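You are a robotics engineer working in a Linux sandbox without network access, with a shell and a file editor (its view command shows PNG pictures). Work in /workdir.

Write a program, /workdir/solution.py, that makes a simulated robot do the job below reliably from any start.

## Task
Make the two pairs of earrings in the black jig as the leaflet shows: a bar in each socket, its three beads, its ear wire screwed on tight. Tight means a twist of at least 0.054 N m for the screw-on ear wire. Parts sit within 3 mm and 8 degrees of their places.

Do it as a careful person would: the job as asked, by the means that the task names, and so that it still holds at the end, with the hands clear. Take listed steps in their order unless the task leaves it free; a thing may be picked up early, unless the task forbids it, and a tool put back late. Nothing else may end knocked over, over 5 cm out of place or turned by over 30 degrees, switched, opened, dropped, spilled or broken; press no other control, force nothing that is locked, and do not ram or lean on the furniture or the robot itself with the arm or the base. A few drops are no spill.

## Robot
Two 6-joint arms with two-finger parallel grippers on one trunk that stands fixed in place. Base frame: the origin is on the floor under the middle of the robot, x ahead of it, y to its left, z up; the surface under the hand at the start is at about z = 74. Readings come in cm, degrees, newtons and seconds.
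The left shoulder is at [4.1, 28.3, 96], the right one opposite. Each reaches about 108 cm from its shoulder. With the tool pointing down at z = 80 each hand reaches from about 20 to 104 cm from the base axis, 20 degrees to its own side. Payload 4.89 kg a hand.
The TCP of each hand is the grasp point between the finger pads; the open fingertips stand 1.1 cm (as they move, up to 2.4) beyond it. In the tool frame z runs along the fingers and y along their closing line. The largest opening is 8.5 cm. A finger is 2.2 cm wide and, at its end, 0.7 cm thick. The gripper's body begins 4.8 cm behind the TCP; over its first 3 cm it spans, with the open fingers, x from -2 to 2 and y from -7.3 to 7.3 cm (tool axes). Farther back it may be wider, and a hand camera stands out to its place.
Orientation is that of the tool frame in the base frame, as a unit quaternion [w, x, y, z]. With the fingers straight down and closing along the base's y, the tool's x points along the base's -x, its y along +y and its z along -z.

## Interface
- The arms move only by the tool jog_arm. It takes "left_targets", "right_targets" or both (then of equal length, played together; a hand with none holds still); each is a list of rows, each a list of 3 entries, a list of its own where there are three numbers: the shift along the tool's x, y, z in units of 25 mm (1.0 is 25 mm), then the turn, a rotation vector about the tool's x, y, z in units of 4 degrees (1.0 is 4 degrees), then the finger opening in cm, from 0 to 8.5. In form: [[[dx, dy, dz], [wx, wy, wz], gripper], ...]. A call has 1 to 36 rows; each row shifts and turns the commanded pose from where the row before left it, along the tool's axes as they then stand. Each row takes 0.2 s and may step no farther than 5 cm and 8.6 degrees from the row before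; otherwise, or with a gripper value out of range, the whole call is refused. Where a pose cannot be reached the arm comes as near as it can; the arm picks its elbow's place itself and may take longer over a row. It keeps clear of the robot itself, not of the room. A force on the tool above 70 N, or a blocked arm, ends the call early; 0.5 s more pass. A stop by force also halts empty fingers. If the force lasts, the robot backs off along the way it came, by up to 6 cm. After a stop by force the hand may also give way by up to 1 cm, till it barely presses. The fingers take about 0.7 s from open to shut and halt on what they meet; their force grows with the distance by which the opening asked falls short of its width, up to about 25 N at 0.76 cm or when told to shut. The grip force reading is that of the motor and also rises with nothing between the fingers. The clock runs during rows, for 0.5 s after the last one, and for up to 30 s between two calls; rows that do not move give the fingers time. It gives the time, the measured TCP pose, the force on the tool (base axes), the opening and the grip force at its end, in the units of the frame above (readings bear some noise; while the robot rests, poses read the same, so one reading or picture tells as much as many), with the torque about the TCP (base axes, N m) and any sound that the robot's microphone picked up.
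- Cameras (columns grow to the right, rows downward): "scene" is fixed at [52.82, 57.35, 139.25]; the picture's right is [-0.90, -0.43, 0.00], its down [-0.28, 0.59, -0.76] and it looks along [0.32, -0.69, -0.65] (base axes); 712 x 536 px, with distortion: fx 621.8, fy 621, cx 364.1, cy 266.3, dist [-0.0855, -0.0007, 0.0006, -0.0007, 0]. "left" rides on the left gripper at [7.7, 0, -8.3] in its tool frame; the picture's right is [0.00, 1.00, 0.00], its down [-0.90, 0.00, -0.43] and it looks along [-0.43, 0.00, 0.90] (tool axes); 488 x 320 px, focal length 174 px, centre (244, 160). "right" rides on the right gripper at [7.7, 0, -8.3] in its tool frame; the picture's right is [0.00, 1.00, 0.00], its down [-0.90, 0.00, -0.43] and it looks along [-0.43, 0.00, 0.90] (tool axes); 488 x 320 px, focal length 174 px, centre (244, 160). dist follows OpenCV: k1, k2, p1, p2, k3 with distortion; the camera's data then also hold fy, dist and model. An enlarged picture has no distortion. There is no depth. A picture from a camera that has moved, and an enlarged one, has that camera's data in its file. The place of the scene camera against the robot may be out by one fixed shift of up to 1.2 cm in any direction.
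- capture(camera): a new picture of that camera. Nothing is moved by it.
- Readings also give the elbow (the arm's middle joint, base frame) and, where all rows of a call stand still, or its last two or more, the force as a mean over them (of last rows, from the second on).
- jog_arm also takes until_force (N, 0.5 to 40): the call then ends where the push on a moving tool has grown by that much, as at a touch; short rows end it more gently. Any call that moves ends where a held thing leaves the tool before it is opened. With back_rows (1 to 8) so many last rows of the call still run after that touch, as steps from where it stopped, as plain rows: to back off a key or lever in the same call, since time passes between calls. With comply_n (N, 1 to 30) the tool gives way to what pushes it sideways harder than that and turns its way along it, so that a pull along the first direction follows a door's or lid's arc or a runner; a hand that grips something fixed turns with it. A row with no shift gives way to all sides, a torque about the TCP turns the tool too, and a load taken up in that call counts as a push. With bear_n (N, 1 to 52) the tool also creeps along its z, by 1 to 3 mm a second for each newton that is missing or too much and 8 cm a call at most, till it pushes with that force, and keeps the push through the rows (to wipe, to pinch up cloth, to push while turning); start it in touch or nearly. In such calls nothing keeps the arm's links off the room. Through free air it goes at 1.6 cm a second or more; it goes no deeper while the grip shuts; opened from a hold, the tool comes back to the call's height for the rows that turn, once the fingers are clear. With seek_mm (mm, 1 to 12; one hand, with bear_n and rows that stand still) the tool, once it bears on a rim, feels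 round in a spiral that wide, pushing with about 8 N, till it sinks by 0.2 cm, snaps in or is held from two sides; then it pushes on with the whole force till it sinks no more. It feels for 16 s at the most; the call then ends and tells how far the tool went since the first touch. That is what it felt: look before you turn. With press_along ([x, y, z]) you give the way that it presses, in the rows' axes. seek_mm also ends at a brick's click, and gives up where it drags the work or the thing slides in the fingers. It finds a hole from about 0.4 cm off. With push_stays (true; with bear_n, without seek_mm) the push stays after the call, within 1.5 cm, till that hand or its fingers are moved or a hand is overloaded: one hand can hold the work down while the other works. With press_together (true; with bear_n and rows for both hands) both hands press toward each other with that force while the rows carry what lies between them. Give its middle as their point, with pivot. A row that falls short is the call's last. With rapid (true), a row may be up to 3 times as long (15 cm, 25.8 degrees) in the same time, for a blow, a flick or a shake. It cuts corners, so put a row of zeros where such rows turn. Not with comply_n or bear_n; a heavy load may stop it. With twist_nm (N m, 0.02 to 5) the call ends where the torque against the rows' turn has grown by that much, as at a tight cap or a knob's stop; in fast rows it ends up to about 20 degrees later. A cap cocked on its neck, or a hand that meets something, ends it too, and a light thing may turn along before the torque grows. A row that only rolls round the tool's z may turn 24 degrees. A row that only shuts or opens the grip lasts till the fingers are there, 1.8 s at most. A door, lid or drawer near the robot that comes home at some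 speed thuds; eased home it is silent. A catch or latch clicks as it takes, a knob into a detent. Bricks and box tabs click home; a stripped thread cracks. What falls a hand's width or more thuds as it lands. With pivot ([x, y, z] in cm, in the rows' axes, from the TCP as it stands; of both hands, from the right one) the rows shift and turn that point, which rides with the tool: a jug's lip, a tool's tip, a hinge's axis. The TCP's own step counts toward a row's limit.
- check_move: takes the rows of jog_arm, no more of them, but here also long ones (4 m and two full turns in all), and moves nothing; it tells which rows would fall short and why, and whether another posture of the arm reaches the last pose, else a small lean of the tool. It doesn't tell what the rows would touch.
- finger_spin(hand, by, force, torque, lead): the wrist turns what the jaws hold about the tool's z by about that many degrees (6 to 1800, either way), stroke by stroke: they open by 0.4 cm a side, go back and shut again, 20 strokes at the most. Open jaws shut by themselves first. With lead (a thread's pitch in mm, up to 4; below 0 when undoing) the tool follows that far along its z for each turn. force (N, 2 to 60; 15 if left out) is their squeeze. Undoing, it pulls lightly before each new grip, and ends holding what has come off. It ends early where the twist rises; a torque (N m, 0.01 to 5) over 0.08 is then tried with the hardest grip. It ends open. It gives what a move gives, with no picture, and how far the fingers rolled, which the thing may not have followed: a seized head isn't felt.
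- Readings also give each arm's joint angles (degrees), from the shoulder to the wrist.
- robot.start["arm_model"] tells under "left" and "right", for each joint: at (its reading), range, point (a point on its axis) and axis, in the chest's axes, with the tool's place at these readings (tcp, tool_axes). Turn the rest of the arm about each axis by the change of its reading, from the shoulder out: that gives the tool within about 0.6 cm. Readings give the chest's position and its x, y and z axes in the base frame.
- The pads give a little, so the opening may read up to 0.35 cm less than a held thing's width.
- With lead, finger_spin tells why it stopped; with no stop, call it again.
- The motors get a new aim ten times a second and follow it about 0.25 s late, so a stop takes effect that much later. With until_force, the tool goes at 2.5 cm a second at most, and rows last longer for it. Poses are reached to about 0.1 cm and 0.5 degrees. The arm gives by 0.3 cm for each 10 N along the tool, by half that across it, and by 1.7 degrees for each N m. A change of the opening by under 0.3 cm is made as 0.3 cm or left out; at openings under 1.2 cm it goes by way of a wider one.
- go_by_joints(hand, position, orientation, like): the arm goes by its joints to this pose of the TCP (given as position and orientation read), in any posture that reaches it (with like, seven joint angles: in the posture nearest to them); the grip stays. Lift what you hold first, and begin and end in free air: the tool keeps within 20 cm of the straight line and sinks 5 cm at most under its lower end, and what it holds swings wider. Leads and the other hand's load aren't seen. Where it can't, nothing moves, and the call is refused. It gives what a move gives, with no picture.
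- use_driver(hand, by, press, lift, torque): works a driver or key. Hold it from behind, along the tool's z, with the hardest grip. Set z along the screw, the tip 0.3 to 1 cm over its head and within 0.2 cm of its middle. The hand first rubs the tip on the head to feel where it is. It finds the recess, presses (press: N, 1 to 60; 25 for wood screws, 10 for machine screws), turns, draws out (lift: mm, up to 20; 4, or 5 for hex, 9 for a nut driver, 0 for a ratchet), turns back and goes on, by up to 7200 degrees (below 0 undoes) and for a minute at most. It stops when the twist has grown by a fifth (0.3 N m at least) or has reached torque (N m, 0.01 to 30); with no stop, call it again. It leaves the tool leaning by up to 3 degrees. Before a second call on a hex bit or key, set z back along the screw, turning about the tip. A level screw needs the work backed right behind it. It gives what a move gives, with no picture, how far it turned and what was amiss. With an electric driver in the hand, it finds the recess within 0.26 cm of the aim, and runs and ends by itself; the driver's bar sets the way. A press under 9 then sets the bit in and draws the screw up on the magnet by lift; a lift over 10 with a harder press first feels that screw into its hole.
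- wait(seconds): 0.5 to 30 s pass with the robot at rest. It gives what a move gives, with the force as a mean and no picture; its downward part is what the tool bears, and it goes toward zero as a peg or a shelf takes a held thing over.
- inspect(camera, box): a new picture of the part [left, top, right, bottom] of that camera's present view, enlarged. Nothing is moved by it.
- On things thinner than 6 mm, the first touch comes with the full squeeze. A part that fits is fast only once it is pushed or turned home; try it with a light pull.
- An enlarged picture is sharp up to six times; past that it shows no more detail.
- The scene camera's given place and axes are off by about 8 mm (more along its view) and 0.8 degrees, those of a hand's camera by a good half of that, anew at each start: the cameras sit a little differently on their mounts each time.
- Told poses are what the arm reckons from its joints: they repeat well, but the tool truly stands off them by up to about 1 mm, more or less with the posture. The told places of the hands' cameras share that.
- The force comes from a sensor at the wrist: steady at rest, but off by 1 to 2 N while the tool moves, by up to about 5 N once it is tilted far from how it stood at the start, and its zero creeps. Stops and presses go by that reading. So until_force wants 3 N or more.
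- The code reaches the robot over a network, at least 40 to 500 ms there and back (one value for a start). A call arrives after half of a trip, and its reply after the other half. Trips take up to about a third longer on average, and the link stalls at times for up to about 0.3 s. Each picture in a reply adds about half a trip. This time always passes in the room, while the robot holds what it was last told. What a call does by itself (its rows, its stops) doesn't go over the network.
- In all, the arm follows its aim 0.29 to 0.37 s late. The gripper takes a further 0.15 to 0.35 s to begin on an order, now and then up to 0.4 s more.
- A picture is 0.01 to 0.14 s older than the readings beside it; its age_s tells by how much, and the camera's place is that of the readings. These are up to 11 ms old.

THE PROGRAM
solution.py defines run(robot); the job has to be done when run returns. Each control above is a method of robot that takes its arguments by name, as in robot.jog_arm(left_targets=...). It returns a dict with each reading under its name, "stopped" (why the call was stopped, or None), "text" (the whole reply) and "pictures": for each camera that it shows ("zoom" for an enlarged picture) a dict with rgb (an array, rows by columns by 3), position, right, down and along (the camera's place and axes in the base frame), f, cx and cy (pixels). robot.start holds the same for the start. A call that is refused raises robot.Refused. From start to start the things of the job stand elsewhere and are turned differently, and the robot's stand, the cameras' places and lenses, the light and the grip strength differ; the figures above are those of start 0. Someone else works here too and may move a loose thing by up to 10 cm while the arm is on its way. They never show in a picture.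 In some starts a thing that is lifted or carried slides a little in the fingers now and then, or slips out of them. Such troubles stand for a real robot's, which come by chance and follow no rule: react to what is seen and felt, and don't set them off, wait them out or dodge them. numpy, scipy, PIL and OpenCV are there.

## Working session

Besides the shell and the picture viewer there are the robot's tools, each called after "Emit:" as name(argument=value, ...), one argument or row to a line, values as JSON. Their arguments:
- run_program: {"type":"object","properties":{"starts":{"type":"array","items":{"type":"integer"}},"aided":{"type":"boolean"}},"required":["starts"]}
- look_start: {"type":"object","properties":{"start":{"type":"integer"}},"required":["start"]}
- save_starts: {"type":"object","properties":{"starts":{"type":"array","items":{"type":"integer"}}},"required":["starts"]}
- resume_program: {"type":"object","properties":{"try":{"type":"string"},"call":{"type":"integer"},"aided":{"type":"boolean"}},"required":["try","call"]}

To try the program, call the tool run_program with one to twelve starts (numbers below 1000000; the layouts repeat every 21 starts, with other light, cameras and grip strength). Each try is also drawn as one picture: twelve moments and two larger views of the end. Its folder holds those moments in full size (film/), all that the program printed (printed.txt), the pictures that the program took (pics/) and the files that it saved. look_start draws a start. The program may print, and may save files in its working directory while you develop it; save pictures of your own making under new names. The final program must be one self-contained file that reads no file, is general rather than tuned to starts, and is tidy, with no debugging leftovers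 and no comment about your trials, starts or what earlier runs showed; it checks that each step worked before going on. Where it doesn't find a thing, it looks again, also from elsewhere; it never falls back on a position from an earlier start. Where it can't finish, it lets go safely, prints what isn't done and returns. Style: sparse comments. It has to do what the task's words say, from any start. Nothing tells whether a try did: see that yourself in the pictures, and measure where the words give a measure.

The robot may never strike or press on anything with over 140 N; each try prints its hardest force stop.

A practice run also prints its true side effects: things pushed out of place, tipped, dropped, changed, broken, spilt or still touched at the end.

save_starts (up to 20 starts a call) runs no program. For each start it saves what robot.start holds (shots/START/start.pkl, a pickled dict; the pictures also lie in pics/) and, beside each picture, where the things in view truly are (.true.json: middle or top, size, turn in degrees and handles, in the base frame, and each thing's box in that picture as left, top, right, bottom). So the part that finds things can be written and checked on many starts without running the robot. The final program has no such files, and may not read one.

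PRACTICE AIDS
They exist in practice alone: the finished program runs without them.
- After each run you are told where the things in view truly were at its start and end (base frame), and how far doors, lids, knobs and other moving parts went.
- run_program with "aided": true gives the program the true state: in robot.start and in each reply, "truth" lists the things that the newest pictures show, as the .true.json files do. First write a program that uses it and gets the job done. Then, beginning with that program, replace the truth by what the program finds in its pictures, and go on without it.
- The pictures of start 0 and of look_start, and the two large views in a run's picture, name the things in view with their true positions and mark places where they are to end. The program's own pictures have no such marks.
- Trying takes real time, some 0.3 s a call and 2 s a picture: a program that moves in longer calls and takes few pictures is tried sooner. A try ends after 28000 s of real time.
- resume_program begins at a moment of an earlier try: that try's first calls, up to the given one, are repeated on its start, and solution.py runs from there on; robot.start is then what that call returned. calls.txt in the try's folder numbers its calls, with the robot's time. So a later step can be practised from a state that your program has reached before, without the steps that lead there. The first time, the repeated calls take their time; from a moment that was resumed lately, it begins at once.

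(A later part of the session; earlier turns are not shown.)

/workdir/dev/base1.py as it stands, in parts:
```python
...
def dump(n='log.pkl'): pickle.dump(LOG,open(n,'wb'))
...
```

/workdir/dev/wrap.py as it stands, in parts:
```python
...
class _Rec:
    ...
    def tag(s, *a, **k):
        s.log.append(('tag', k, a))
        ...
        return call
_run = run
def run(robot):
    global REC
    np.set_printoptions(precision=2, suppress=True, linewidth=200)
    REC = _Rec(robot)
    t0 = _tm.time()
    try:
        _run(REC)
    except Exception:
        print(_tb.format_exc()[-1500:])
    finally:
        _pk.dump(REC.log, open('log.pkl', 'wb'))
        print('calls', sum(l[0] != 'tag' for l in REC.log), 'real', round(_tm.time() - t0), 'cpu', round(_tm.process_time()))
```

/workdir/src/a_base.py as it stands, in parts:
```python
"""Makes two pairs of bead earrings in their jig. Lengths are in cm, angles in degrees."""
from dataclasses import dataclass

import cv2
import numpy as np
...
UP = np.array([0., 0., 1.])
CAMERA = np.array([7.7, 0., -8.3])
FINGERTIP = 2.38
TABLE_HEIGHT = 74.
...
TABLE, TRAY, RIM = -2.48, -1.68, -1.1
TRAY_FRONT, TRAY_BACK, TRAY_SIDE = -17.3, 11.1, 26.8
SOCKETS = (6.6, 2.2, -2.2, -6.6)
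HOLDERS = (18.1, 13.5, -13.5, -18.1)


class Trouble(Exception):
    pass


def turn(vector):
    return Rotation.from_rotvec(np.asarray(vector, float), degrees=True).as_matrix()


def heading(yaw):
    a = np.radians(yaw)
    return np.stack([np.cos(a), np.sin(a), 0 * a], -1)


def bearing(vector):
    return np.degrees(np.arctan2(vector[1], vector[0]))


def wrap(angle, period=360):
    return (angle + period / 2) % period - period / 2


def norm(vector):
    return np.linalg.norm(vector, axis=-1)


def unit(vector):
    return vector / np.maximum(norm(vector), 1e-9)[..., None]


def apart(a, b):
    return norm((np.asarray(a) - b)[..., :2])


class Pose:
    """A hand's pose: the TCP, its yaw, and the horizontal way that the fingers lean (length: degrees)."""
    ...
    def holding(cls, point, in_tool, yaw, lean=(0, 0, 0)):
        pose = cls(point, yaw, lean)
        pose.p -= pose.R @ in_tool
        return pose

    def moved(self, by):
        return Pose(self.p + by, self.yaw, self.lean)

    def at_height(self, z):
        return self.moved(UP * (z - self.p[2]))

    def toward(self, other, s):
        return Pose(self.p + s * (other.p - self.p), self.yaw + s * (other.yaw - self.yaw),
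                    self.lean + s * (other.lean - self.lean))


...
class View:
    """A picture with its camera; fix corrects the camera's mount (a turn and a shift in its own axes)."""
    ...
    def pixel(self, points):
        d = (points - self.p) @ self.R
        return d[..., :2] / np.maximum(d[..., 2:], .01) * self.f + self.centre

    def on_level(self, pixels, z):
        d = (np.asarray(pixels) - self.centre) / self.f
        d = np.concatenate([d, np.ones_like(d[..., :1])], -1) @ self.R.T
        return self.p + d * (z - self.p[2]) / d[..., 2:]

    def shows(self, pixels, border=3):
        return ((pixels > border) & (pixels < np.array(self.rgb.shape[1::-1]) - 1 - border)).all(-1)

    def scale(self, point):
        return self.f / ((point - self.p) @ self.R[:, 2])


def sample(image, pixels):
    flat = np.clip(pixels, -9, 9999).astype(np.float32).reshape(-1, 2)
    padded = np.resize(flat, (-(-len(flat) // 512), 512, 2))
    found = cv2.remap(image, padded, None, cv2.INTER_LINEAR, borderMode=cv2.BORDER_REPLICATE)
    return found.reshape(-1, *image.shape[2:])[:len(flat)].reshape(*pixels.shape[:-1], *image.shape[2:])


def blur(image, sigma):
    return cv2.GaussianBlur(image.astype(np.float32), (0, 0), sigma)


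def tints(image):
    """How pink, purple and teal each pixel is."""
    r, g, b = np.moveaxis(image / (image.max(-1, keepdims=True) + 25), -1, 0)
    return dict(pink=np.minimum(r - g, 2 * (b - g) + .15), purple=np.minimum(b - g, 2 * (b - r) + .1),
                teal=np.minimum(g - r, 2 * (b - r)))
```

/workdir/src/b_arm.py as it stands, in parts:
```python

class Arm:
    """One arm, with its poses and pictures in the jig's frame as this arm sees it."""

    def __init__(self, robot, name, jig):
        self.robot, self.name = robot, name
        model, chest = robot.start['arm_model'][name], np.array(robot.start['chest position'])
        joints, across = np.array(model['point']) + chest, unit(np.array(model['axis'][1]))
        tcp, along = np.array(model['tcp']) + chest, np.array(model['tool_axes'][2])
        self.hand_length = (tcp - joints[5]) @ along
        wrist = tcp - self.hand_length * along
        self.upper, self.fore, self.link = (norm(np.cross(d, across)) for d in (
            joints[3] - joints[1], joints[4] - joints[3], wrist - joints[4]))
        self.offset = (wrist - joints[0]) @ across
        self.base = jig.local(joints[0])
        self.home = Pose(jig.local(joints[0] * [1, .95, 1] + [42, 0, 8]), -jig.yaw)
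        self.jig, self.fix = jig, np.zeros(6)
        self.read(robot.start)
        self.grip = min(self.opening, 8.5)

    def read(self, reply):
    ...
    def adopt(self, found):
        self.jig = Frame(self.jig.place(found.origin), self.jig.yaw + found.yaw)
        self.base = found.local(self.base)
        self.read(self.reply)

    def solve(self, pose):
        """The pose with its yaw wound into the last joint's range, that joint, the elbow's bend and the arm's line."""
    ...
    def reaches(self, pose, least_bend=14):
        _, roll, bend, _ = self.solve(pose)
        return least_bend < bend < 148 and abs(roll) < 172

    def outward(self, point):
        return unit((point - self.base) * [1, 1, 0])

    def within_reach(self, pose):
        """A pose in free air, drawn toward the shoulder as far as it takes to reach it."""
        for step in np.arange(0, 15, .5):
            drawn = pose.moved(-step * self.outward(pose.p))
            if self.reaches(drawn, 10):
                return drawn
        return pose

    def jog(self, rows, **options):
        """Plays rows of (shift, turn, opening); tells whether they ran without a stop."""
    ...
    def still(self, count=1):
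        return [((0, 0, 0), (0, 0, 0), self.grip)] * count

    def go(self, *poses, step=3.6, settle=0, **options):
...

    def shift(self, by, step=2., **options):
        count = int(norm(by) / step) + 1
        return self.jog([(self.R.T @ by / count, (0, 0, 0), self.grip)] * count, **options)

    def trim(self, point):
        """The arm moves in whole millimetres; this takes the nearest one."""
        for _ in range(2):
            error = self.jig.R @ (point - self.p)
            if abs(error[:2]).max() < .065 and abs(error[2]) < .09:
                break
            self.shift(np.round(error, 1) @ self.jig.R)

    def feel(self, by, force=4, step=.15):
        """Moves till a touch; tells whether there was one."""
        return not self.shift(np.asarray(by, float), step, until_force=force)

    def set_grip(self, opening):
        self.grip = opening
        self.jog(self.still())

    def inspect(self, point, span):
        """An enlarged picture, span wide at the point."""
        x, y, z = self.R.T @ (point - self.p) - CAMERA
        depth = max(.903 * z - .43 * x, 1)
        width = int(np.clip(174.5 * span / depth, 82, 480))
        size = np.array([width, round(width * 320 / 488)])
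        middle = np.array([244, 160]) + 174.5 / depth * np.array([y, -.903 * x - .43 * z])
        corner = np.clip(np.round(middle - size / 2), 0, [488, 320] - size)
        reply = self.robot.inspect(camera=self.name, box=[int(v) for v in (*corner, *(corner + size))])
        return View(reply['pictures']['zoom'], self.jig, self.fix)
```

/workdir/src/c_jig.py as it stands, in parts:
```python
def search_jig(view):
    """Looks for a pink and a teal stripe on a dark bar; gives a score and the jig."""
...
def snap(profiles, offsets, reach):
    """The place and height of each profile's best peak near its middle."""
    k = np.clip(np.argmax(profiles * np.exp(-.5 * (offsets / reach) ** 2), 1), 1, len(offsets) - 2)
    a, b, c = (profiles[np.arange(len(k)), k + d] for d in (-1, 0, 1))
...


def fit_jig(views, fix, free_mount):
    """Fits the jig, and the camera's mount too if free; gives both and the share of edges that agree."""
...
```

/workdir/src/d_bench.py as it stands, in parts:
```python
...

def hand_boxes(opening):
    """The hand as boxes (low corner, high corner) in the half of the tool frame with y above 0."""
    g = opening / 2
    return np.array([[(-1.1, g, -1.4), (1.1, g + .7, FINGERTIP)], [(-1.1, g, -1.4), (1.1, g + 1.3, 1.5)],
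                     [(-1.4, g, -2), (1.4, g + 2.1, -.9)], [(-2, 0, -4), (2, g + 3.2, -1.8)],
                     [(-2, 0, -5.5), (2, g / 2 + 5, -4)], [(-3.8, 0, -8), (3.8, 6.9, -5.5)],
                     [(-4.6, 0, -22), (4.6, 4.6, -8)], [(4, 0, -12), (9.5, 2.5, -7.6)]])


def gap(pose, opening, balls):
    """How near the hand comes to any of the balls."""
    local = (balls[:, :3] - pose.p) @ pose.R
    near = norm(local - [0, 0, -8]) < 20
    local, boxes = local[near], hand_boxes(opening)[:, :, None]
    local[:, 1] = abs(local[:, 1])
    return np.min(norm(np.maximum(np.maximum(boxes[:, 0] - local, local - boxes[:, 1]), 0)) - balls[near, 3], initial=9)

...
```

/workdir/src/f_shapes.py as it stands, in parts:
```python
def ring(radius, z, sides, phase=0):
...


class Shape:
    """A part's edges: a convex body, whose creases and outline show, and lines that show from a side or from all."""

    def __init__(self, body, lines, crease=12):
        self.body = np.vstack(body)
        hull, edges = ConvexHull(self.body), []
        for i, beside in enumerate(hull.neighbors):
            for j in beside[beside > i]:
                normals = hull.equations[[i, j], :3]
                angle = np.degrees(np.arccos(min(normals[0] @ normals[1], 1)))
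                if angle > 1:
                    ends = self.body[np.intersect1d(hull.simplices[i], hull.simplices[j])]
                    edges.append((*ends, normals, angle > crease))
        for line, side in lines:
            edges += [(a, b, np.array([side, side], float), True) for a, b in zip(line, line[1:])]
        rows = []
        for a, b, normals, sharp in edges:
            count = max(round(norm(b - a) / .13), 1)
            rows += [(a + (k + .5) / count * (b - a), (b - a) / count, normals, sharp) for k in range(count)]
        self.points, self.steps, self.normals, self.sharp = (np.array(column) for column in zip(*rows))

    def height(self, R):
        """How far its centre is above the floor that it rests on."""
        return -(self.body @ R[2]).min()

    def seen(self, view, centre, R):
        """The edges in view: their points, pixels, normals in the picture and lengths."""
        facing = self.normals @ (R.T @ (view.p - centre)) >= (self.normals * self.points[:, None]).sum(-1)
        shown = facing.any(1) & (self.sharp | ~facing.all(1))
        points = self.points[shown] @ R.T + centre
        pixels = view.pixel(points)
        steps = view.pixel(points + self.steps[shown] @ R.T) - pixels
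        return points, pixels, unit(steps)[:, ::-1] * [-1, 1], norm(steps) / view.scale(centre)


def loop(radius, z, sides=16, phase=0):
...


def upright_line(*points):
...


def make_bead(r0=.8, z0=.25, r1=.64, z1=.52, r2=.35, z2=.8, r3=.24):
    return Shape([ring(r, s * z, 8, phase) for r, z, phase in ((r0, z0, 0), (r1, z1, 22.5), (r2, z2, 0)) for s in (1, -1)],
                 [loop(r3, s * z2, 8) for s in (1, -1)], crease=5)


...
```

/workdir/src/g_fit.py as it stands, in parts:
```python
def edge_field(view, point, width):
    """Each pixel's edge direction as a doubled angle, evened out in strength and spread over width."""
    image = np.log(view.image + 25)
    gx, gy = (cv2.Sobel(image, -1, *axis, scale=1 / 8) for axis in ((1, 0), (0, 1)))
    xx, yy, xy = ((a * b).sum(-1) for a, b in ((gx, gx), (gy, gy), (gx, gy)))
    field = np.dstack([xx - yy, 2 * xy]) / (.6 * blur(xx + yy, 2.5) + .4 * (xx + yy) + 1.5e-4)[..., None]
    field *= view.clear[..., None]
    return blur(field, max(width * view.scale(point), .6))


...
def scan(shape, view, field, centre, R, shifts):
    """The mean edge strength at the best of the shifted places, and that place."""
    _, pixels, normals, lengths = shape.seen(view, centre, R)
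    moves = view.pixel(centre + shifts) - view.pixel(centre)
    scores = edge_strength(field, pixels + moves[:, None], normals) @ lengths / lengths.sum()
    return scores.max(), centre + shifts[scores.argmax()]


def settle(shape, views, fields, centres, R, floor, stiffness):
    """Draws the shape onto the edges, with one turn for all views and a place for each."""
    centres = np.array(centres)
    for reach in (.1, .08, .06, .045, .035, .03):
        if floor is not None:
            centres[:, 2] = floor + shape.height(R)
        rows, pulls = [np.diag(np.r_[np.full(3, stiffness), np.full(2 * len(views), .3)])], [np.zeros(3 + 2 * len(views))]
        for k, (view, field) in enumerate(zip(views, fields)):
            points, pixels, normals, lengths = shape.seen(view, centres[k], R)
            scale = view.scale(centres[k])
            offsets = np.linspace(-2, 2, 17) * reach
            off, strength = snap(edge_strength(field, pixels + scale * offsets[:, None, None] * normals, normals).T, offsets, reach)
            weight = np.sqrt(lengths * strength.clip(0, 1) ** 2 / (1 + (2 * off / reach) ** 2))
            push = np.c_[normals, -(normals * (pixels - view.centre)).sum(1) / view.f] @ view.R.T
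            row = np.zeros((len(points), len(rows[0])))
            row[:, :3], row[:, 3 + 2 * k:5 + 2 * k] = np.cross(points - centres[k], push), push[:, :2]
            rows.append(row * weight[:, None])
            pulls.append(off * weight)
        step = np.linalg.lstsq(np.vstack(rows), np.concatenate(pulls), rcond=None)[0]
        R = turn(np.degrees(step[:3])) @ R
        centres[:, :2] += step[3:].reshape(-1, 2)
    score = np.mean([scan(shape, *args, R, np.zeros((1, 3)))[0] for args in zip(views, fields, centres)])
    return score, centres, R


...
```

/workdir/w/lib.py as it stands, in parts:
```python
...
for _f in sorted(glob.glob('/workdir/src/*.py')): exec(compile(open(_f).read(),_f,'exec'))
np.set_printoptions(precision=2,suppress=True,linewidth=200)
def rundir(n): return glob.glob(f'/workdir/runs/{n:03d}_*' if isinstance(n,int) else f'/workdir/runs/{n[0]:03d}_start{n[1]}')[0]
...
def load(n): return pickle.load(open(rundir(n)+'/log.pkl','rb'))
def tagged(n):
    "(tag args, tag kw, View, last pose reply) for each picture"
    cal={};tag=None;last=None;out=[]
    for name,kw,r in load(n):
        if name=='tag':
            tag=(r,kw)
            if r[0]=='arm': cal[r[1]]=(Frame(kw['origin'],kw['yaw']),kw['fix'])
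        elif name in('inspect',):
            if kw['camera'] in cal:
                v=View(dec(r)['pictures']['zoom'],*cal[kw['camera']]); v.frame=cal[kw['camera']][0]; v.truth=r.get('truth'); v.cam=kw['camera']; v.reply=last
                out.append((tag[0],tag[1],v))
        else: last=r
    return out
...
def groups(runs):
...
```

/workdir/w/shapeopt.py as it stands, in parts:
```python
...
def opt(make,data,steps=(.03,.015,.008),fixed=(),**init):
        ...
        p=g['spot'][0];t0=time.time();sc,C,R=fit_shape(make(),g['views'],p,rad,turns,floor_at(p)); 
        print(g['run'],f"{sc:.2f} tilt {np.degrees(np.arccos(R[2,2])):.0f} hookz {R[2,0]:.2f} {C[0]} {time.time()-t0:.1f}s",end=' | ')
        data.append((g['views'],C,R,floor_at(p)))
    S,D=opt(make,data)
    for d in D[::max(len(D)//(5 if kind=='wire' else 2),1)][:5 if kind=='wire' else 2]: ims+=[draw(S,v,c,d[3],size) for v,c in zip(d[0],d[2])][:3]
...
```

View /workdir/w/m1.png

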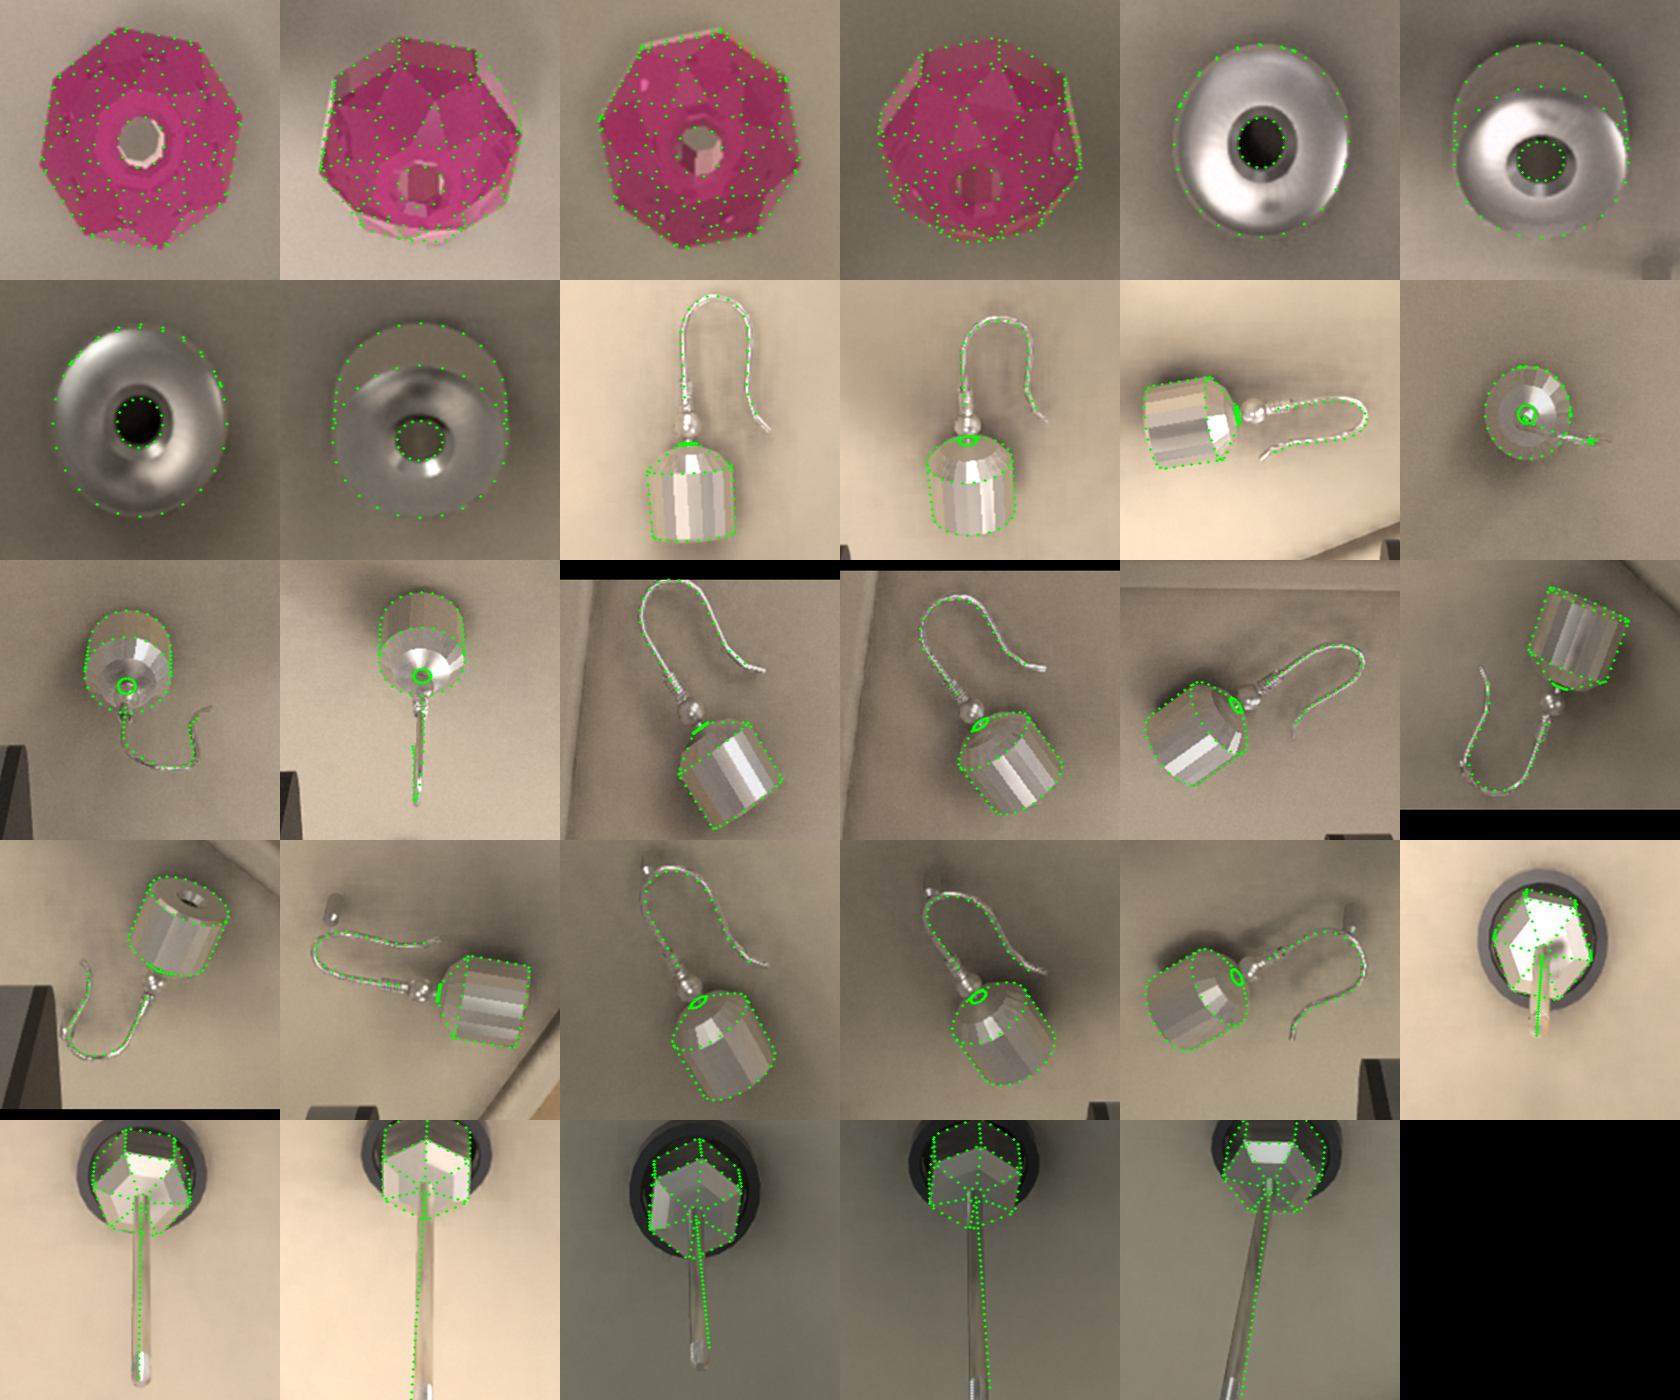

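```bash
cd /workdir; python3 - <<'E'
s=open('src/f_shapes.py').read()
old=s[s.index('    """A part'):s.index("        for line, side in lines:")]
s=s.replace(old,'''    """A part's edges: convex bodies, whose outlines and creases show, and lines that show from a side or from all."""

    def __init__(self, bodies, lines=(), crease=16):
        bodies, edges = [np.vstack(body) for body in bodies], []
        self.body = np.vstack(bodies)
        for body in bodies:
            hull = ConvexHull(body)
            for i, beside in enumerate(hull.neighbors):
                for j in beside[beside > i]:
                    normals = hull.equations[[i, j], :3]
                    angle = np.degrees(np.arccos(min(normals[0] @ normals[1], 1)))
                    if angle > 1:
                        edges.append((*body[np.intersect1d(*hull.simplices[[i, j]])], normals, angle > crease))
''')
s=s[:s.index('def make_bead')]+'''def make_bead(r0=.8, z0=.235, r1=.61, z1=.52, r2=.37, z2=.79, r3=.19):
    return Shape([[ring(r, s * z, 8, phase) for r, z, phase in ((r0, z0, 0), (r1, z1, 22.5), (r2, z2, 0)) for s in (1, -1)]],
                 [loop(r3, s * z2, 8) for s in (1, -1)], crease=5)


def make_rondelle(r0=.6, z0=.3, r1=.25, z1=.4, r2=.165, z2=.31):
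    return Shape([[ring(r0, s * z0, 24) for s in (1, -1)]], [loop(r, s * z) for r, z in ((r1, z1), (r2, z2)) for s in (1, -1)])


def make_wire(r0=.6, z0=-.45, z1=.43, r2=.15, z2=.73, h0=1.26, h1=2.04, hr=.47, x3=.88, z3=1.37, x4=.95, z4=1.1, x5=1.12, z5=.9):
    arc = [(hr - hr * np.cos(a), h1 + hr * np.sin(a)) for a in np.linspace(0, np.pi, 11)]
    return Shape([[ring(r0, z0, 24), ring(r0, z1, 24), ring(r2, z2, 24)]],
                 [upright_line((0, h0), *arc, (x3, z3), (x4, z4), (x5, z5))])


def make_bar(r0=.7, z0=-.55, z1=.25, r2=.45, z2=.55, rs=.1):
    return Shape([[ring(r0, z0, 6), ring(r0, z1, 6), ring(r2, z2, 6)], [ring(rs, z2, 24), ring(rs, 5.05, 24)]])
'''
open('src/f_shapes.py','w').write(s)
s=open('w/shapeopt.py').read()
s=s.replace("print(g['run'],f\"{sc:.2f} tilt {np.degrees(np.arccos(R[2,2])):.0f} hookz {R[2,0]:.2f} {C[0]} {time.time()-t0:.1f}s\",end=' | ')","print(f\"{sc:.2f}/{np.degrees(np.arccos(R[2,2])):.0f}\",end=' ')")
s=s.replace("S,D=opt(make,data)","S,D=opt(make,data,fixed=('z0',) if kind in('wire','bar') else ())")
open('w/shapeopt.py','w').write(s)
E
sed -i 's/return -(self.body @ R\[2\]).min()/return -(np.vstack([self.body, self.points]) @ R[2]).min()/' src/f_shapes.py
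python3 w/shapeopt.py rond wire bar
```

```text
0.81/4 0.78/2 0.84/2 0.83/3 0.83/3 0.84/3 0.85/2 0.79/2 0.80/3 0.81/3 0.82/3 0.81/3 0.96/2 0.82/2 0.82/3 0.79/2 start 0.8264811920600166
0.915 {'r0': 0.615, 'z0': 0.33, 'r1': 0.258, 'z1': 0.37, 'r2': 0.165, 'z2': 0.295}
0.64/91 0.72/91 0.72/1 0.70/1 0.73/88 0.71/90 0.71/90 0.70/90 0.67/88 0.63/66 0.56/66 0.66/88 0.75/91 0.62/87 start 0.6954585495658421
0.716 {'r0': 0.6, 'z0': -0.45, 'z1': 0.438, 'r2': 0.127, 'z2': 0.745, 'h0': 1.283, 'h1': 2.04, 'hr': 0.478, 'x3': 0.887, 'z3': 1.37, 'x4': 0.95, 'z4': 1.115, 'x5': 1.12, 'z5': 0.87}
0.77/0 0.79/0 0.85/0 0.74/0 0.78/0 0.77/0 start 0.7846267554593537
0.84 {'r0': 0.7, 'z0': -0.55, 'z1': 0.347, 'r2': 0.45, 'z2': 0.542, 'rs': 0.107}
```

```bash
cd /workdir; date; python3 - <<'E'
import pickle
st=pickle.load(open('/workdir/shots/10/start.pkl','rb')); print(st['arm_model']['right']['range'])
a=open('src/a_base.py').read()
a=a.replace('''HOLDERS = (18.1, 13.5, -13.5, -18.1)
''','''HOLDERS = [(5.5, y) for y in (18.1, 13.5, -13.5, -18.1)]
PEGS = [(x, side * y) for x in (.5, -4.5, -9.5) for y in (13.5, 18.1, 22.7) for side in (1, -1) if x > -9 or y < 20]
BAR_TIP = 5.12

# The leaflet's steps: what goes to each socket, and the height of its centre there.
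STEPS = ((('bar',) * 4, .07), (('pink', 'pink', 'purple', 'purple'), 1.42), (('rondelle',) * 4, 2.62),
         (('pink', 'pink', 'teal', 'teal'), 3.82), (('wire',) * 4, 5.24))
''')
a=a.replace('''class Trouble(Exception):
    pass
''','''class Trouble(Exception):
    """Something went wrong that another try may mend."""
''')
a=a.replace('''    def scale(self, point):
        return self.f / ((point - self.p) @ self.R[:, 2])
''','''    def scale(self, point):
        return self.f / ((point - self.p) @ self.R[:, 2])

    def across(self, point):
        """Two directions at right angles to the line of sight."""
        ray = unit(point - self.p)
        right = unit(np.cross(self.R[:, 1], ray))
        return np.array([right, np.cross(ray, right)])

    def hide(self, points, margin):
        outline = cv2.convexHull(self.pixel(points).clip(-3000, 3000).astype(np.int32))
        cv2.fillConvexPoly(self.clear, outline, 0)
        cv2.polylines(self.clear, [outline], True, 0, 2 * margin + 1)
''')
open('src/a_base.py','w').write(a)

b=open('src/b_arm.py').read()
b=b.replace('''

class Arm:''','''

def hand_boxes(opening):
    """The hand as boxes (low corner, high corner) in the half of the tool frame with y above 0."""
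    g = opening / 2
    return np.array([[(-1.1, g, -1.4), (1.1, g + .7, FINGERTIP)], [(-1.1, g, -1.4), (1.1, g + 1.3, 1.5)],
                     [(-1.4, g, -2), (1.4, g + 2.1, -.9)], [(-2, 0, -4), (2, g + 3.2, -1.8)],
                     [(-2, 0, -5.5), (2, g / 2 + 5, -4)], [(-3.8, 0, -8), (3.8, 6.9, -5.5)],
                     [(-4.6, 0, -22), (4.6, 4.6, -8)], [(4, 0, -12), (9.5, 2.5, -7.6)]])


def corners(box):
    return np.array(list(product(*box.T)))


class Arm:''',1)
b=b.replace("self.jig, self.fix = jig, np.zeros(6)","self.jig, self.fix, self.load = jig, np.zeros(6), None")
b=b.replace('''        return View(reply['pictures']['zoom'], self.jig, self.fix)
''','''        view = View(reply['pictures']['zoom'], self.jig, self.fix)
        for box, side in product(hand_boxes(self.opening)[:3], (1, -1)):
            view.hide(corners(box) * [1, side, 1] @ self.R.T + self.p, 2)
        return view
''')
old=b[b.index("    def go("):b.index("    def shift")]
b=b.replace(old,'''    def go(self, *poses, settle=0, brisk=False):
        rows, start, p, R = [], self.pose, self.p, self.R
        pace, turning = (6, 15) if brisk else (3.6, 7.6)
        for goal in poses:
            angle = np.hypot(goal.yaw - start.yaw, norm(goal.lean - start.lean))
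            count = int(max(norm(goal.p - start.p) / pace, angle / turning)) + 1
            for k in range(count):
                pose = start.toward(goal, (k + 1) / count)
                rows.append((R.T @ (pose.p - p), Rotation.from_matrix(R.T @ pose.R).as_rotvec(True), self.grip))
                p, R = pose.p, pose.R
            rows += self.still(settle if goal is poses[-1] else 1)
            start = goal
        if not self.jog(rows, rapid=brisk):
            raise Trouble('the hand was stopped on its way')

''')
open('src/b_arm.py','w').write(b)
a=open('src/a_base.py').read()
a=a.replace("from dataclasses import dataclass\n","from dataclasses import dataclass\nfrom itertools import product\n")
open('src/a_base.py','w').write(a)
E
rm src/d_bench.py src/e_survey.py src/f_shapes.py src/g_fit.py
cat > src/d_shapes.py <<'E'


def ring(radius, z, sides=24, phase=0):
    return radius * heading(phase + np.arange(sides) * 360 / sides) + z * UP


def loop(radius, z, sides=16, facing=UP):
    points = ring(radius, z, sides)
    return np.vstack([points, points[:1]]), facing


def chain(a, b, radius, spacing):
    """Balls (x, y, z, radius) along a line."""
    points = np.linspace(a, b, int(norm(np.subtract(a, b)) / spacing) + 2)
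    return np.c_[points, np.full(len(points), radius)]


def attitudes(tilts, yaws, spins):
    return [turn([0, 0, yaw]) @ turn([0, tilt, 0]) @ turn([0, 0, spin]) for tilt, yaw, spin in product(tilts, yaws, spins)]


class Shape:
    """A part's edges: convex bodies, whose outlines and creases show, and lines that show from a side or from all."""

    def __init__(self, bodies, lines=(), crease=16):
        edges = [(a, b, np.array([side, side]), True) for line, side in lines for a, b in zip(line, line[1:])]
        for body in map(np.vstack, bodies):
            hull = ConvexHull(body)
            for i, beside in enumerate(hull.neighbors):
                for j in beside[beside > i]:
                    normals = hull.equations[[i, j], :3]
                    angle = np.degrees(np.arccos(min(normals[0] @ normals[1], 1)))
                    if angle > 1:
                        edges.append((*body[np.intersect1d(*hull.simplices[[i, j]])], normals, angle > crease))
        rows = []
        for a, b, normals, sharp in edges:
            count = max(round(norm(b - a) / .13), 1)
            rows += [(a + (k + .5) / count * (b - a), (b - a) / count, normals, sharp) for k in range(count)]
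        self.points, self.steps, self.normals, self.sharp = (np.array(column) for column in zip(*rows))

    def height(self, R):
        """How far its centre is above the floor that it rests on."""
        return -(self.points @ R[2]).min()

    def seen(self, view, centre, R):
        """The edges in view: their points, pixels, normals in the picture and lengths."""
        facing = self.normals @ (R.T @ (view.p - centre)) >= (self.normals * self.points[:, None]).sum(-1)
        shown = facing.any(1) & (self.sharp | ~facing.all(1))
        points = self.points[shown] @ R.T + centre
        pixels = view.pixel(points)
        steps = view.pixel(points + self.steps[shown] @ R.T) - pixels
        return points, pixels, unit(steps)[:, ::-1] * [-1, 1], norm(steps) / view.scale(centre)


@dataclass(eq=False)
class Kind:
    shape: Shape
    balls: np.ndarray
    rests: list
    width: float
    spins: range
    grips: range
    either_way: bool


HOOK = np.array([(x, 0, z) for x, z in [(0, 1.27), *((.475 - .475 * c, 2.04 + .475 * s) for c, s, _ in heading(
    np.arange(0, 181, 18))), (.89, 1.37), (.95, 1.11), (1.12, .88)]])
BEAD = Kind(
    Shape([[ring(r, s * z, 8, phase) for r, z, phase in ((.8, .235, 0), (.61, .52, 22.5), (.37, .79, 0)) for s in (1, -1)]],
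          [loop(.19, s * .79, 8, s * UP) for s in (1, -1)], crease=5),
    np.array([(0, 0, 0, .82)]), attitudes([0], [0], range(0, 45, 6)) + attitudes([25, 45, 57, 70, 90], range(0, 360, 8), [0, 22.5]),
    width=1.5, spins=range(0, 45, 6), grips=range(22, 360, 45), either_way=True)
RONDELLE = Kind(
    Shape([[ring(.61, .33), ring(.61, -.33)]], [loop(r, s * z, 16, s * UP) for r, z in ((.255, .39), (.165, .31)) for s in (1, -1)]),
    np.array([(0, 0, 0, .66)]), [np.eye(3)] + attitudes([25, 45, 90], range(0, 360, 15), [0]),
    width=1.2, spins=range(1), grips=range(0, 360, 15), either_way=True)
WIRE = Kind(
    Shape([[ring(.6, -.45), ring(.6, .44), ring(.13, .745)]], [(HOOK, np.zeros(3))]),
    np.vstack([(0, 0, 0, .72), np.c_[HOOK, np.full(len(HOOK), .08)], (0, 0, 1.65, .08), (.92, 0, 1.7, .08)]),
    attitudes([0], [0], range(0, 360, 10)) + attitudes([66, 78, 90, 100], range(0, 360, 6), [90, -90]),
    width=1.2, spins=range(0, 360, 10), grips=range(0, 360, 180), either_way=False)
BAR = Kind(
    Shape([[ring(.7, -.55, 6), ring(.7, .35, 6), ring(.45, .55, 6)], [ring(.105, .55), ring(.105, 5.05)]]),
    np.vstack([(0, 0, 0, .85), chain((0, 0, 1), (0, 0, 5), .12, .3)]),
    attitudes([0], [0], range(0, 60, 10)) + attitudes([90, 97], range(0, 360, 4), [0, 30]),
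    width=.2, spins=range(0, 60, 10), grips=range(0, 360, 15), either_way=False)
SOCKET = Shape([], [loop(1.055, 0, 36), loop(.75, 0, 6)])
KINDS = dict(bar=BAR, pink=BEAD, purple=BEAD, teal=BEAD, rondelle=RONDELLE, wire=WIRE)


@dataclass(eq=False)
class Part:
    """A part, in the jig's frame or, while it is held, in the tool's. Till it is seen from close, its turn is a guess."""
    name: str
    centre: np.ndarray
    R: np.ndarray
    seen: bool = False

    @property
    def kind(self):
        return KINDS[self.name]

    def balls(self):
        return np.c_[self.kind.balls[:, :3] @ self.R.T + self.centre, self.kind.balls[:, 3]]

    def into(self, pose):
        return Part(self.name, pose.R.T @ (self.centre - pose.p), pose.R.T @ self.R)

    def out_of(self, pose):
        return Part(self.name, pose.R @ self.centre + pose.p, pose.R @ self.R)
E
cat > src/e_fit.py <<'E'


def edge_field(view, point, width):
    """Each pixel's edge direction as a doubled angle, evened out in strength and spread over width."""
    image = np.log(view.image + 25)
    gx, gy = (cv2.Sobel(image, -1, *axis, scale=1 / 8) for axis in ((1, 0), (0, 1)))
    xx, yy, xy = ((a * b).sum(-1) * view.clear for a, b in ((gx, gx), (gy, gy), (gx, gy)))
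    field = np.dstack([xx - yy, 2 * xy]) / (.6 * blur(xx + yy, 2.5) + .4 * (xx + yy) + 1.5e-4)[..., None]
    field[[0, -1]] = field[:, [0, -1]] = 0
    return blur(field, max(width * view.scale(point), .6))


def edge_strength(field, pixels, normals):
    along = sample(field, pixels)
    return along[..., 0] * (normals[:, 0] ** 2 - normals[:, 1] ** 2) + along[..., 1] * 2 * normals[:, 0] * normals[:, 1]


def scan(shape, view, field, centre, R, shifts):
    """The mean edge strength at the best of the shifted places, and that place."""
    _, pixels, normals, lengths = shape.seen(view, centre, R)
    places = centre + shifts @ view.across(centre)
    scores = edge_strength(field, pixels + (view.pixel(places) - view.pixel(centre))[:, None], normals) @ lengths
    return scores.max() / lengths.sum(), places[scores.argmax()]


def settle(shape, views, fields, centres, R, floor, stiffness):
    """Draws the shape onto the edges, with one turn for all views and a place for each."""
    centres, size = np.array(centres), 3 + 2 * len(views)
    for reach in (.1, .08, .06, .045, .035, .03):
        rows, pulls = [np.diag(np.r_[np.full(3, stiffness), np.full(size - 3, .3)])], [np.zeros(size)]
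        for k, (view, field) in enumerate(zip(views, fields)):
            if floor is not None:
                centres[k] = view.on_level(view.pixel(centres[k]), floor + shape.height(R))
            points, pixels, normals, lengths = shape.seen(view, centres[k], R)
            offsets = np.linspace(-2, 2, 17) * reach
            probes = pixels + view.scale(centres[k]) * offsets[:, None, None] * normals
            off, strength = snap(edge_strength(field, probes, normals).T, offsets, reach)
            weight = np.sqrt(lengths / (1 + (2 * off / reach) ** 2)) * strength.clip(0, 1)
            push = np.c_[normals, -(normals * (pixels - view.centre)).sum(1) / view.f] @ view.R.T
            row = np.zeros((len(points), size))
            row[:, :3], row[:, 3 + 2 * k:5 + 2 * k] = np.cross(points - centres[k], push), push @ view.across(centres[k]).T
            rows.append(row * weight[:, None])
            pulls.append(off * weight)
        step = np.linalg.lstsq(np.vstack(rows), np.concatenate(pulls), rcond=None)[0]
        R = turn(np.degrees(step[:3])) @ R
        centres += [shift @ view.across(centre) for view, centre, shift in zip(views, centres, step[3:].reshape(-1, 2))]
    return np.mean([scan(shape, *args, R, np.zeros((1, 2)))[0] for args in zip(views, fields, centres)]), centres, R


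def disc(radius):
    steps = np.linspace(-radius, radius, 2 * int(radius / .09) + 3)
    return np.array([point for point in product(steps, steps) if norm(point) < 1.05 * radius])


def fit_shape(shape, views, near, radius, turns, slack, floor=None, stiffness=.15):
    """Finds the shape within radius of near; gives a score, its centre and its turn.

    What the views leave open is taken from near and the floor, which may be out by slack along x, y and z."""
    coarse, fine = ([edge_field(view, near, width) for view in views] for width in (.05, .015))
    wide, narrow = disc(radius), disc(.17)

    def resting(R):
        return near if floor is None else np.r_[near[:2], floor + shape.height(R)]

    found = sorted(((*scan(shape, views[0], coarse[0], resting(R), R, wide), R) for R in turns), key=lambda f: -f[0])
    better = []
    for _, centre, R in found[:60]:
        if floor is not None:
            centre = views[0].on_level(views[0].pixel(centre), resting(R)[2])
        scores, centres = zip(*(scan(shape, view, field, centre, R, narrow) for view, field in zip(views, coarse)))
        better.append((np.mean(scores), centres, R))
    score, centres, R = max((settle(shape, views, fine, centres, R, floor, stiffness)
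                             for _, centres, R in sorted(better, key=lambda f: -f[0])[:8]), key=lambda f: f[0])
    rows = [view.across(centre) / .02 for view, centre in zip(views, centres)] + [np.diag(1 / np.asarray(slack))]
    pulls = [row @ centre for row, centre in zip(rows, [*centres, resting(R)])]
    return score, np.linalg.lstsq(np.vstack(rows), np.concatenate(pulls), rcond=None)[0], R


def floor_at(point):
    x, y = np.asarray(point)[..., 0], np.asarray(point)[..., 1]
    return np.where((x > TRAY_FRONT) & (x < TRAY_BACK) & (abs(y) < TRAY_SIDE), TRAY, TABLE)


def spots(view, middle, half):
    """Where something small stands out from the floor near middle, as (place, colour or None), the plainest first."""
    x, y = np.meshgrid(*(m + np.arange(-h - 2, h + 2, .1) for m, h in zip(middle, half)), indexing='ij')
    grid = np.stack([x, y, 0 * x], -1)
    grid[..., 2] = floor_at(grid) + .6
    pixels = view.pixel(grid)
    image = sample(view.image, pixels)
    grounds = [median_filter(image, size, mode='mirror') for size in ((41, 1, 1), (1, 41, 1))]
    odd = np.min([abs(image - ground).sum(-1) / (ground.sum(-1) + 60) for ground in grounds], 0)
    size = blur(np.clip(odd / .15, 0, 1) ** 2 * sample(view.clear, pixels) * view.shows(pixels), 3.5)
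    tint = {name: blur(t > .2, 3) for name, t in tints(image).items()}
    found = []
    for i in sorted(zip(*np.nonzero((size == maximum_filter(size, 9)) & (size > .27))), key=lambda i: -size[i]):
        if (abs(grid[i][:2] - middle[:2]) < half).all():
            colour = max(tint, key=lambda name: tint[name][i])
            found.append((grid[i], colour if tint[colour][i] > .4 else None))
    return found
E
cat > src/f_bench.py <<'E'


def furniture():
    """The tray's rim and pegs, the jig and the room that the leaflet may take, as balls."""
    front, back, side = TRAY_FRONT + .25, TRAY_BACK - .25, TRAY_SIDE - .25
    rim = [(x, y, RIM - .25) for x, y in ((front, -side), (front, side), (back, side), (back, -side))]
    balls = [chain(a, b, .27, .3) for a, b in zip(rim, np.roll(rim, 1, 0))]
    balls += [chain((*peg, TRAY + .2), (*peg, TRAY + .5), .12, 1) for peg in PEGS]
    balls += [chain((x, -9.4, -.6), (x, 9.4, -.6), .4, .7) for x in np.linspace(-2.6, 2.6, 6)]
    balls += [chain((14 + h / 2, -29, TABLE + h), (14 + h / 2, 29, TABLE + h), 1.5, 2) for h in range(0, 27, 2)]
    return np.vstack(balls)


def gap(pose, opening, balls, load=None):
    """How near the hand, or the part in it, comes to any of the balls."""
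    local = (balls[:, :3] - pose.p) @ pose.R
    near = norm(local - [0, 0, -8]) < 18 + balls[:, 3]
    local, boxes = local[near], hand_boxes(opening)[:, :, None]
    folded = np.c_[local[:, 0], abs(local[:, 1]), local[:, 2]]
    gaps = norm(np.maximum(np.maximum(boxes[:, 0] - folded, folded - boxes[:, 1]), 0))
    if load:
        held = load.balls()[:, None]
        gaps = np.vstack([gaps, norm(local - held[..., :3]) - held[..., 3]])
    return np.min(gaps - balls[near, 3], initial=9)


class Bench:
    """The arms, the parts, and the ways that the hands can take among them."""

    def __init__(self, arms):
        self.arms, self.fixed = arms, furniture()
        self.loose = [Part('bar', np.array([*place, TRAY + .55]), np.eye(3)) for place in HOLDERS]
        self.stacks = [[] for _ in SOCKETS]

    def parts(self):
        return self.loose + sum(self.stacks, [])

    def other(self, arm):
        return self.arms[arm is self.arms[0]]

    def nearest_arm(self, point):
        return min(self.arms, key=lambda arm: apart(point, arm.base))

    def balls(self, without=()):
        return np.vstack([self.fixed] + [part.balls() for part in self.parts() if part not in without])

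    def allows(self, arm, pose):
        """Whether the arm reaches the pose, with its links and its camera clear."""
        _, roll, bend, line = arm.solve(pose)
        camera = pose.p + pose.R @ CAMERA
        return (LEAST_BEND < bend < 148 and abs(roll) < 170 and camera[2] > floor_at(camera) + 2
                and line[:, 2].min() > TABLE + 10 and norm(line[:, None] - self.fixed[::3, :3]).min() > 8)

    def travel(self, arm, goal):
        """Goes up, across and down, as low as is clear."""
        other = self.other(arm)
        balls = np.vstack([self.balls(), chain(other.p - 6 * other.R[:, 2], other.p - 22 * other.R[:, 2], 5, 3)])
        start, goal, opening = arm.pose, arm.solve(goal)[0], max(arm.grip, arm.opening)

        def clear(a, b, margin):
            count = int(max(norm(b.p - a.p), abs(b.yaw - a.yaw) / 8)) + 2
            way = (a.toward(b, s) for s in np.linspace(0, 1, count))
            return all(gap(pose, opening, balls, arm.load) > margin and arm.reaches(pose, 2) for pose in way)

        leaving, arriving = (min(gap(pose, opening, balls, arm.load) - .1, 1) for pose in (start, goal))
        for rise in (0, 1.5, 3, 5, 7, 9, 12, 15, 18, 22, 26):
            level = min(start.p[2], goal.p[2]) + rise
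            a, b = (arm.within_reach(pose.at_height(level)) if level > pose.p[2] else pose for pose in (start, goal))
            if clear(a, b, 1.2) and (a is start or clear(start, a, leaving)) and (b is goal or clear(b, goal, arriving)):
                stops = [pose for pose in (a, b) if pose not in (start, goal)]
                return arm.go(*stops, goal, settle=1, brisk=not arm.load)
        raise Trouble('the hand has no clear way')

    def park(self, arm):
        if norm(arm.p - arm.home.p) > 1:
            self.travel(arm, arm.home)

    def look(self, arm, point, span, distance, yaw, tilt=0, aside=12):
        """A picture of the point from a free pose, in which it lies so many degrees aside of the fingers' way."""
        balls = self.balls()
        for back, extra in product(range(0, 13, 3), range(0, 50, 4)):
            in_tool = CAMERA + (distance + back) * turn([0, -aside, 0]) @ UP
            pose = Pose.holding(point, in_tool, yaw, tilt * heading(yaw) + extra * arm.outward(point))
            if arm.reaches(pose):
                if self.allows(arm, pose) and gap(pose, arm.grip, balls) > 1.5:
                    self.park(self.other(arm))
                    self.travel(arm, pose)
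                    return arm.inspect(point, span)
                distance += .7
        return None
E
sed -i 's/^FINGERTIP = 2.38/FINGERTIP = 2.38\nLEAST_BEND = 10/' src/a_base.py
cat > src/g_find.py <<'E'


def find_jig(robot):
    """The jig in the base frame, to a centimetre or two."""
    pictures = list(robot.start['pictures'].values())
    for camera in ('scene', 'left', 'right', None):
        score, jig = max((search_jig(View(picture)) for picture in pictures), key=lambda found: found[0])
        if score > .14:
            return jig
        pictures = camera and [robot.capture(camera=camera)['pictures'][camera]]
    raise Trouble('the jig was not found')


def locate_jig(bench, arm):
    for swing in (0, 40, -40):
        view = bench.look(arm, np.zeros(3), 34, 27, bearing(-arm.base) + swing, 8)
        if view:
            found, _, agree = fit_jig([view], arm.fix, False)
            if agree > .6:
                return arm.adopt(found)
    raise Trouble('the jig was not recognised from close')


def calibrate(bench, arm):
    """Learns how the hand's camera sits on its mount, from views of the jig all round."""
    locate_jig(bench, arm)
    views = []
    for _ in range(2):
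        for distance, swing, tilt in ((19, 45, 0), (23, 95, 5), (20, 20, 35), (17, 0, 15), (20, -45, 15), (23, -95, 5), (24, 0, 0)):
            views.append(bench.look(arm, np.zeros(3), 21, distance, bearing(-arm.base) + swing, tilt))
        found, fix, agree = fit_jig([view for view in views if view], arm.fix, True)
        if agree > .7 and sum(map(bool, views)) >= 4:
            arm.fix = fix
            arm.adopt(found)
            note('cal', arm.name, arm.jig.origin, round(arm.jig.yaw, 2), fix, round(agree, 2), origin=arm.jig.origin, yaw=arm.jig.yaw, fix=fix)  #DBG
            return
    raise Trouble('the hand camera could not be calibrated')


def upright(R):
    return turn([0, 0, bearing(R[:, 0])])


def tidy(name, R):
    """The turn with a bead's upper end as its top, and without the slight tilt that is only noise."""
    if KINDS[name].either_way and R[2, 2] < 0:
        R = R @ turn([180, 0, 0])
    return upright(R) if R[2, 2] > np.cos(np.radians(3 if KINDS[name] is BEAD else 9)) else R


def examine(bench, near, names):
    """Looks from above and aslant; gives the part of one of these names that lies there, or None."""
    arm = bench.nearest_arm(near)
    wide = KINDS[names[0]] is not BEAD
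    ahead = bearing(arm.outward(near))
    for yaw in (ahead + np.clip(arm.pose.yaw - ahead, -50, 50), ahead + 90):
        views = [bench.look(arm, near, 9.5 if wide else 6, 17, yaw, 0, aside) for aside in (3, 28)]
        views, best = [view for view in views if view], (0,)
        for name in names if views else ():
            kind = KINDS[name]
            fit = fit_shape(kind.shape, views, near, 1.3 if wide else .6, kind.rests, (9, 9, .06), floor_at(near))
            best = max(best, (*fit, name), key=lambda fit: fit[0])
            note('  ex', name, round(fit[0], 2), fit[1], round(np.degrees(np.arccos(fit[2][2, 2]))), quiet=True)  #DBG
            if best[0] > .7:
                break
        if best[0] > .5:
            return Part(best[3], best[1], tidy(best[3], best[2]), True)
        if 0 < best[0] < .33:
            break
    return None


def missing(bench):
    wanted = [name for names, _ in STEPS for name in names]
    for part in bench.parts():
        if part.name in wanted:
            wanted.remove(part.name)
    return wanted


def survey(bench, near=None, thorough=False):
    """Looks over the tray and the table round it, from near outward, till no part is missing."""
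    inner = [(x, y) for k, y in enumerate((-28, -9.3, 9.3, 28)) for x in (6, -6, -19)[::(-1) ** k]]
    outer = [(x, y) for y in (-46, 46) for x in (6, -6, -19)] + [(-32, y) for y in (28, 9.3, -9.3, -28)]
    if near is not None:
        inner.sort(key=lambda cell: apart(near[:2], cell))
    rounds = [(inner, 0)] + [(outer, 0), (inner, 150), (inner, -70)] * thorough
    for cell, yaw in ((np.array([*cell, TRAY]), yaw) for cells, yaw in rounds for cell in cells):
        if not missing(bench):
            return
        arm = bench.nearest_arm(cell)
        view = bench.look(arm, cell, 40 if yaw else 32, 25, yaw, 0, 10)
        if view is None:
            continue
        for part in bench.parts():
            if part not in bench.loose or part.kind is BAR:
                view.hide(part.kind.shape.points @ part.R.T + part.centre, 8)
        for place, colour in spots(view, cell, (7.5, 10.3)):
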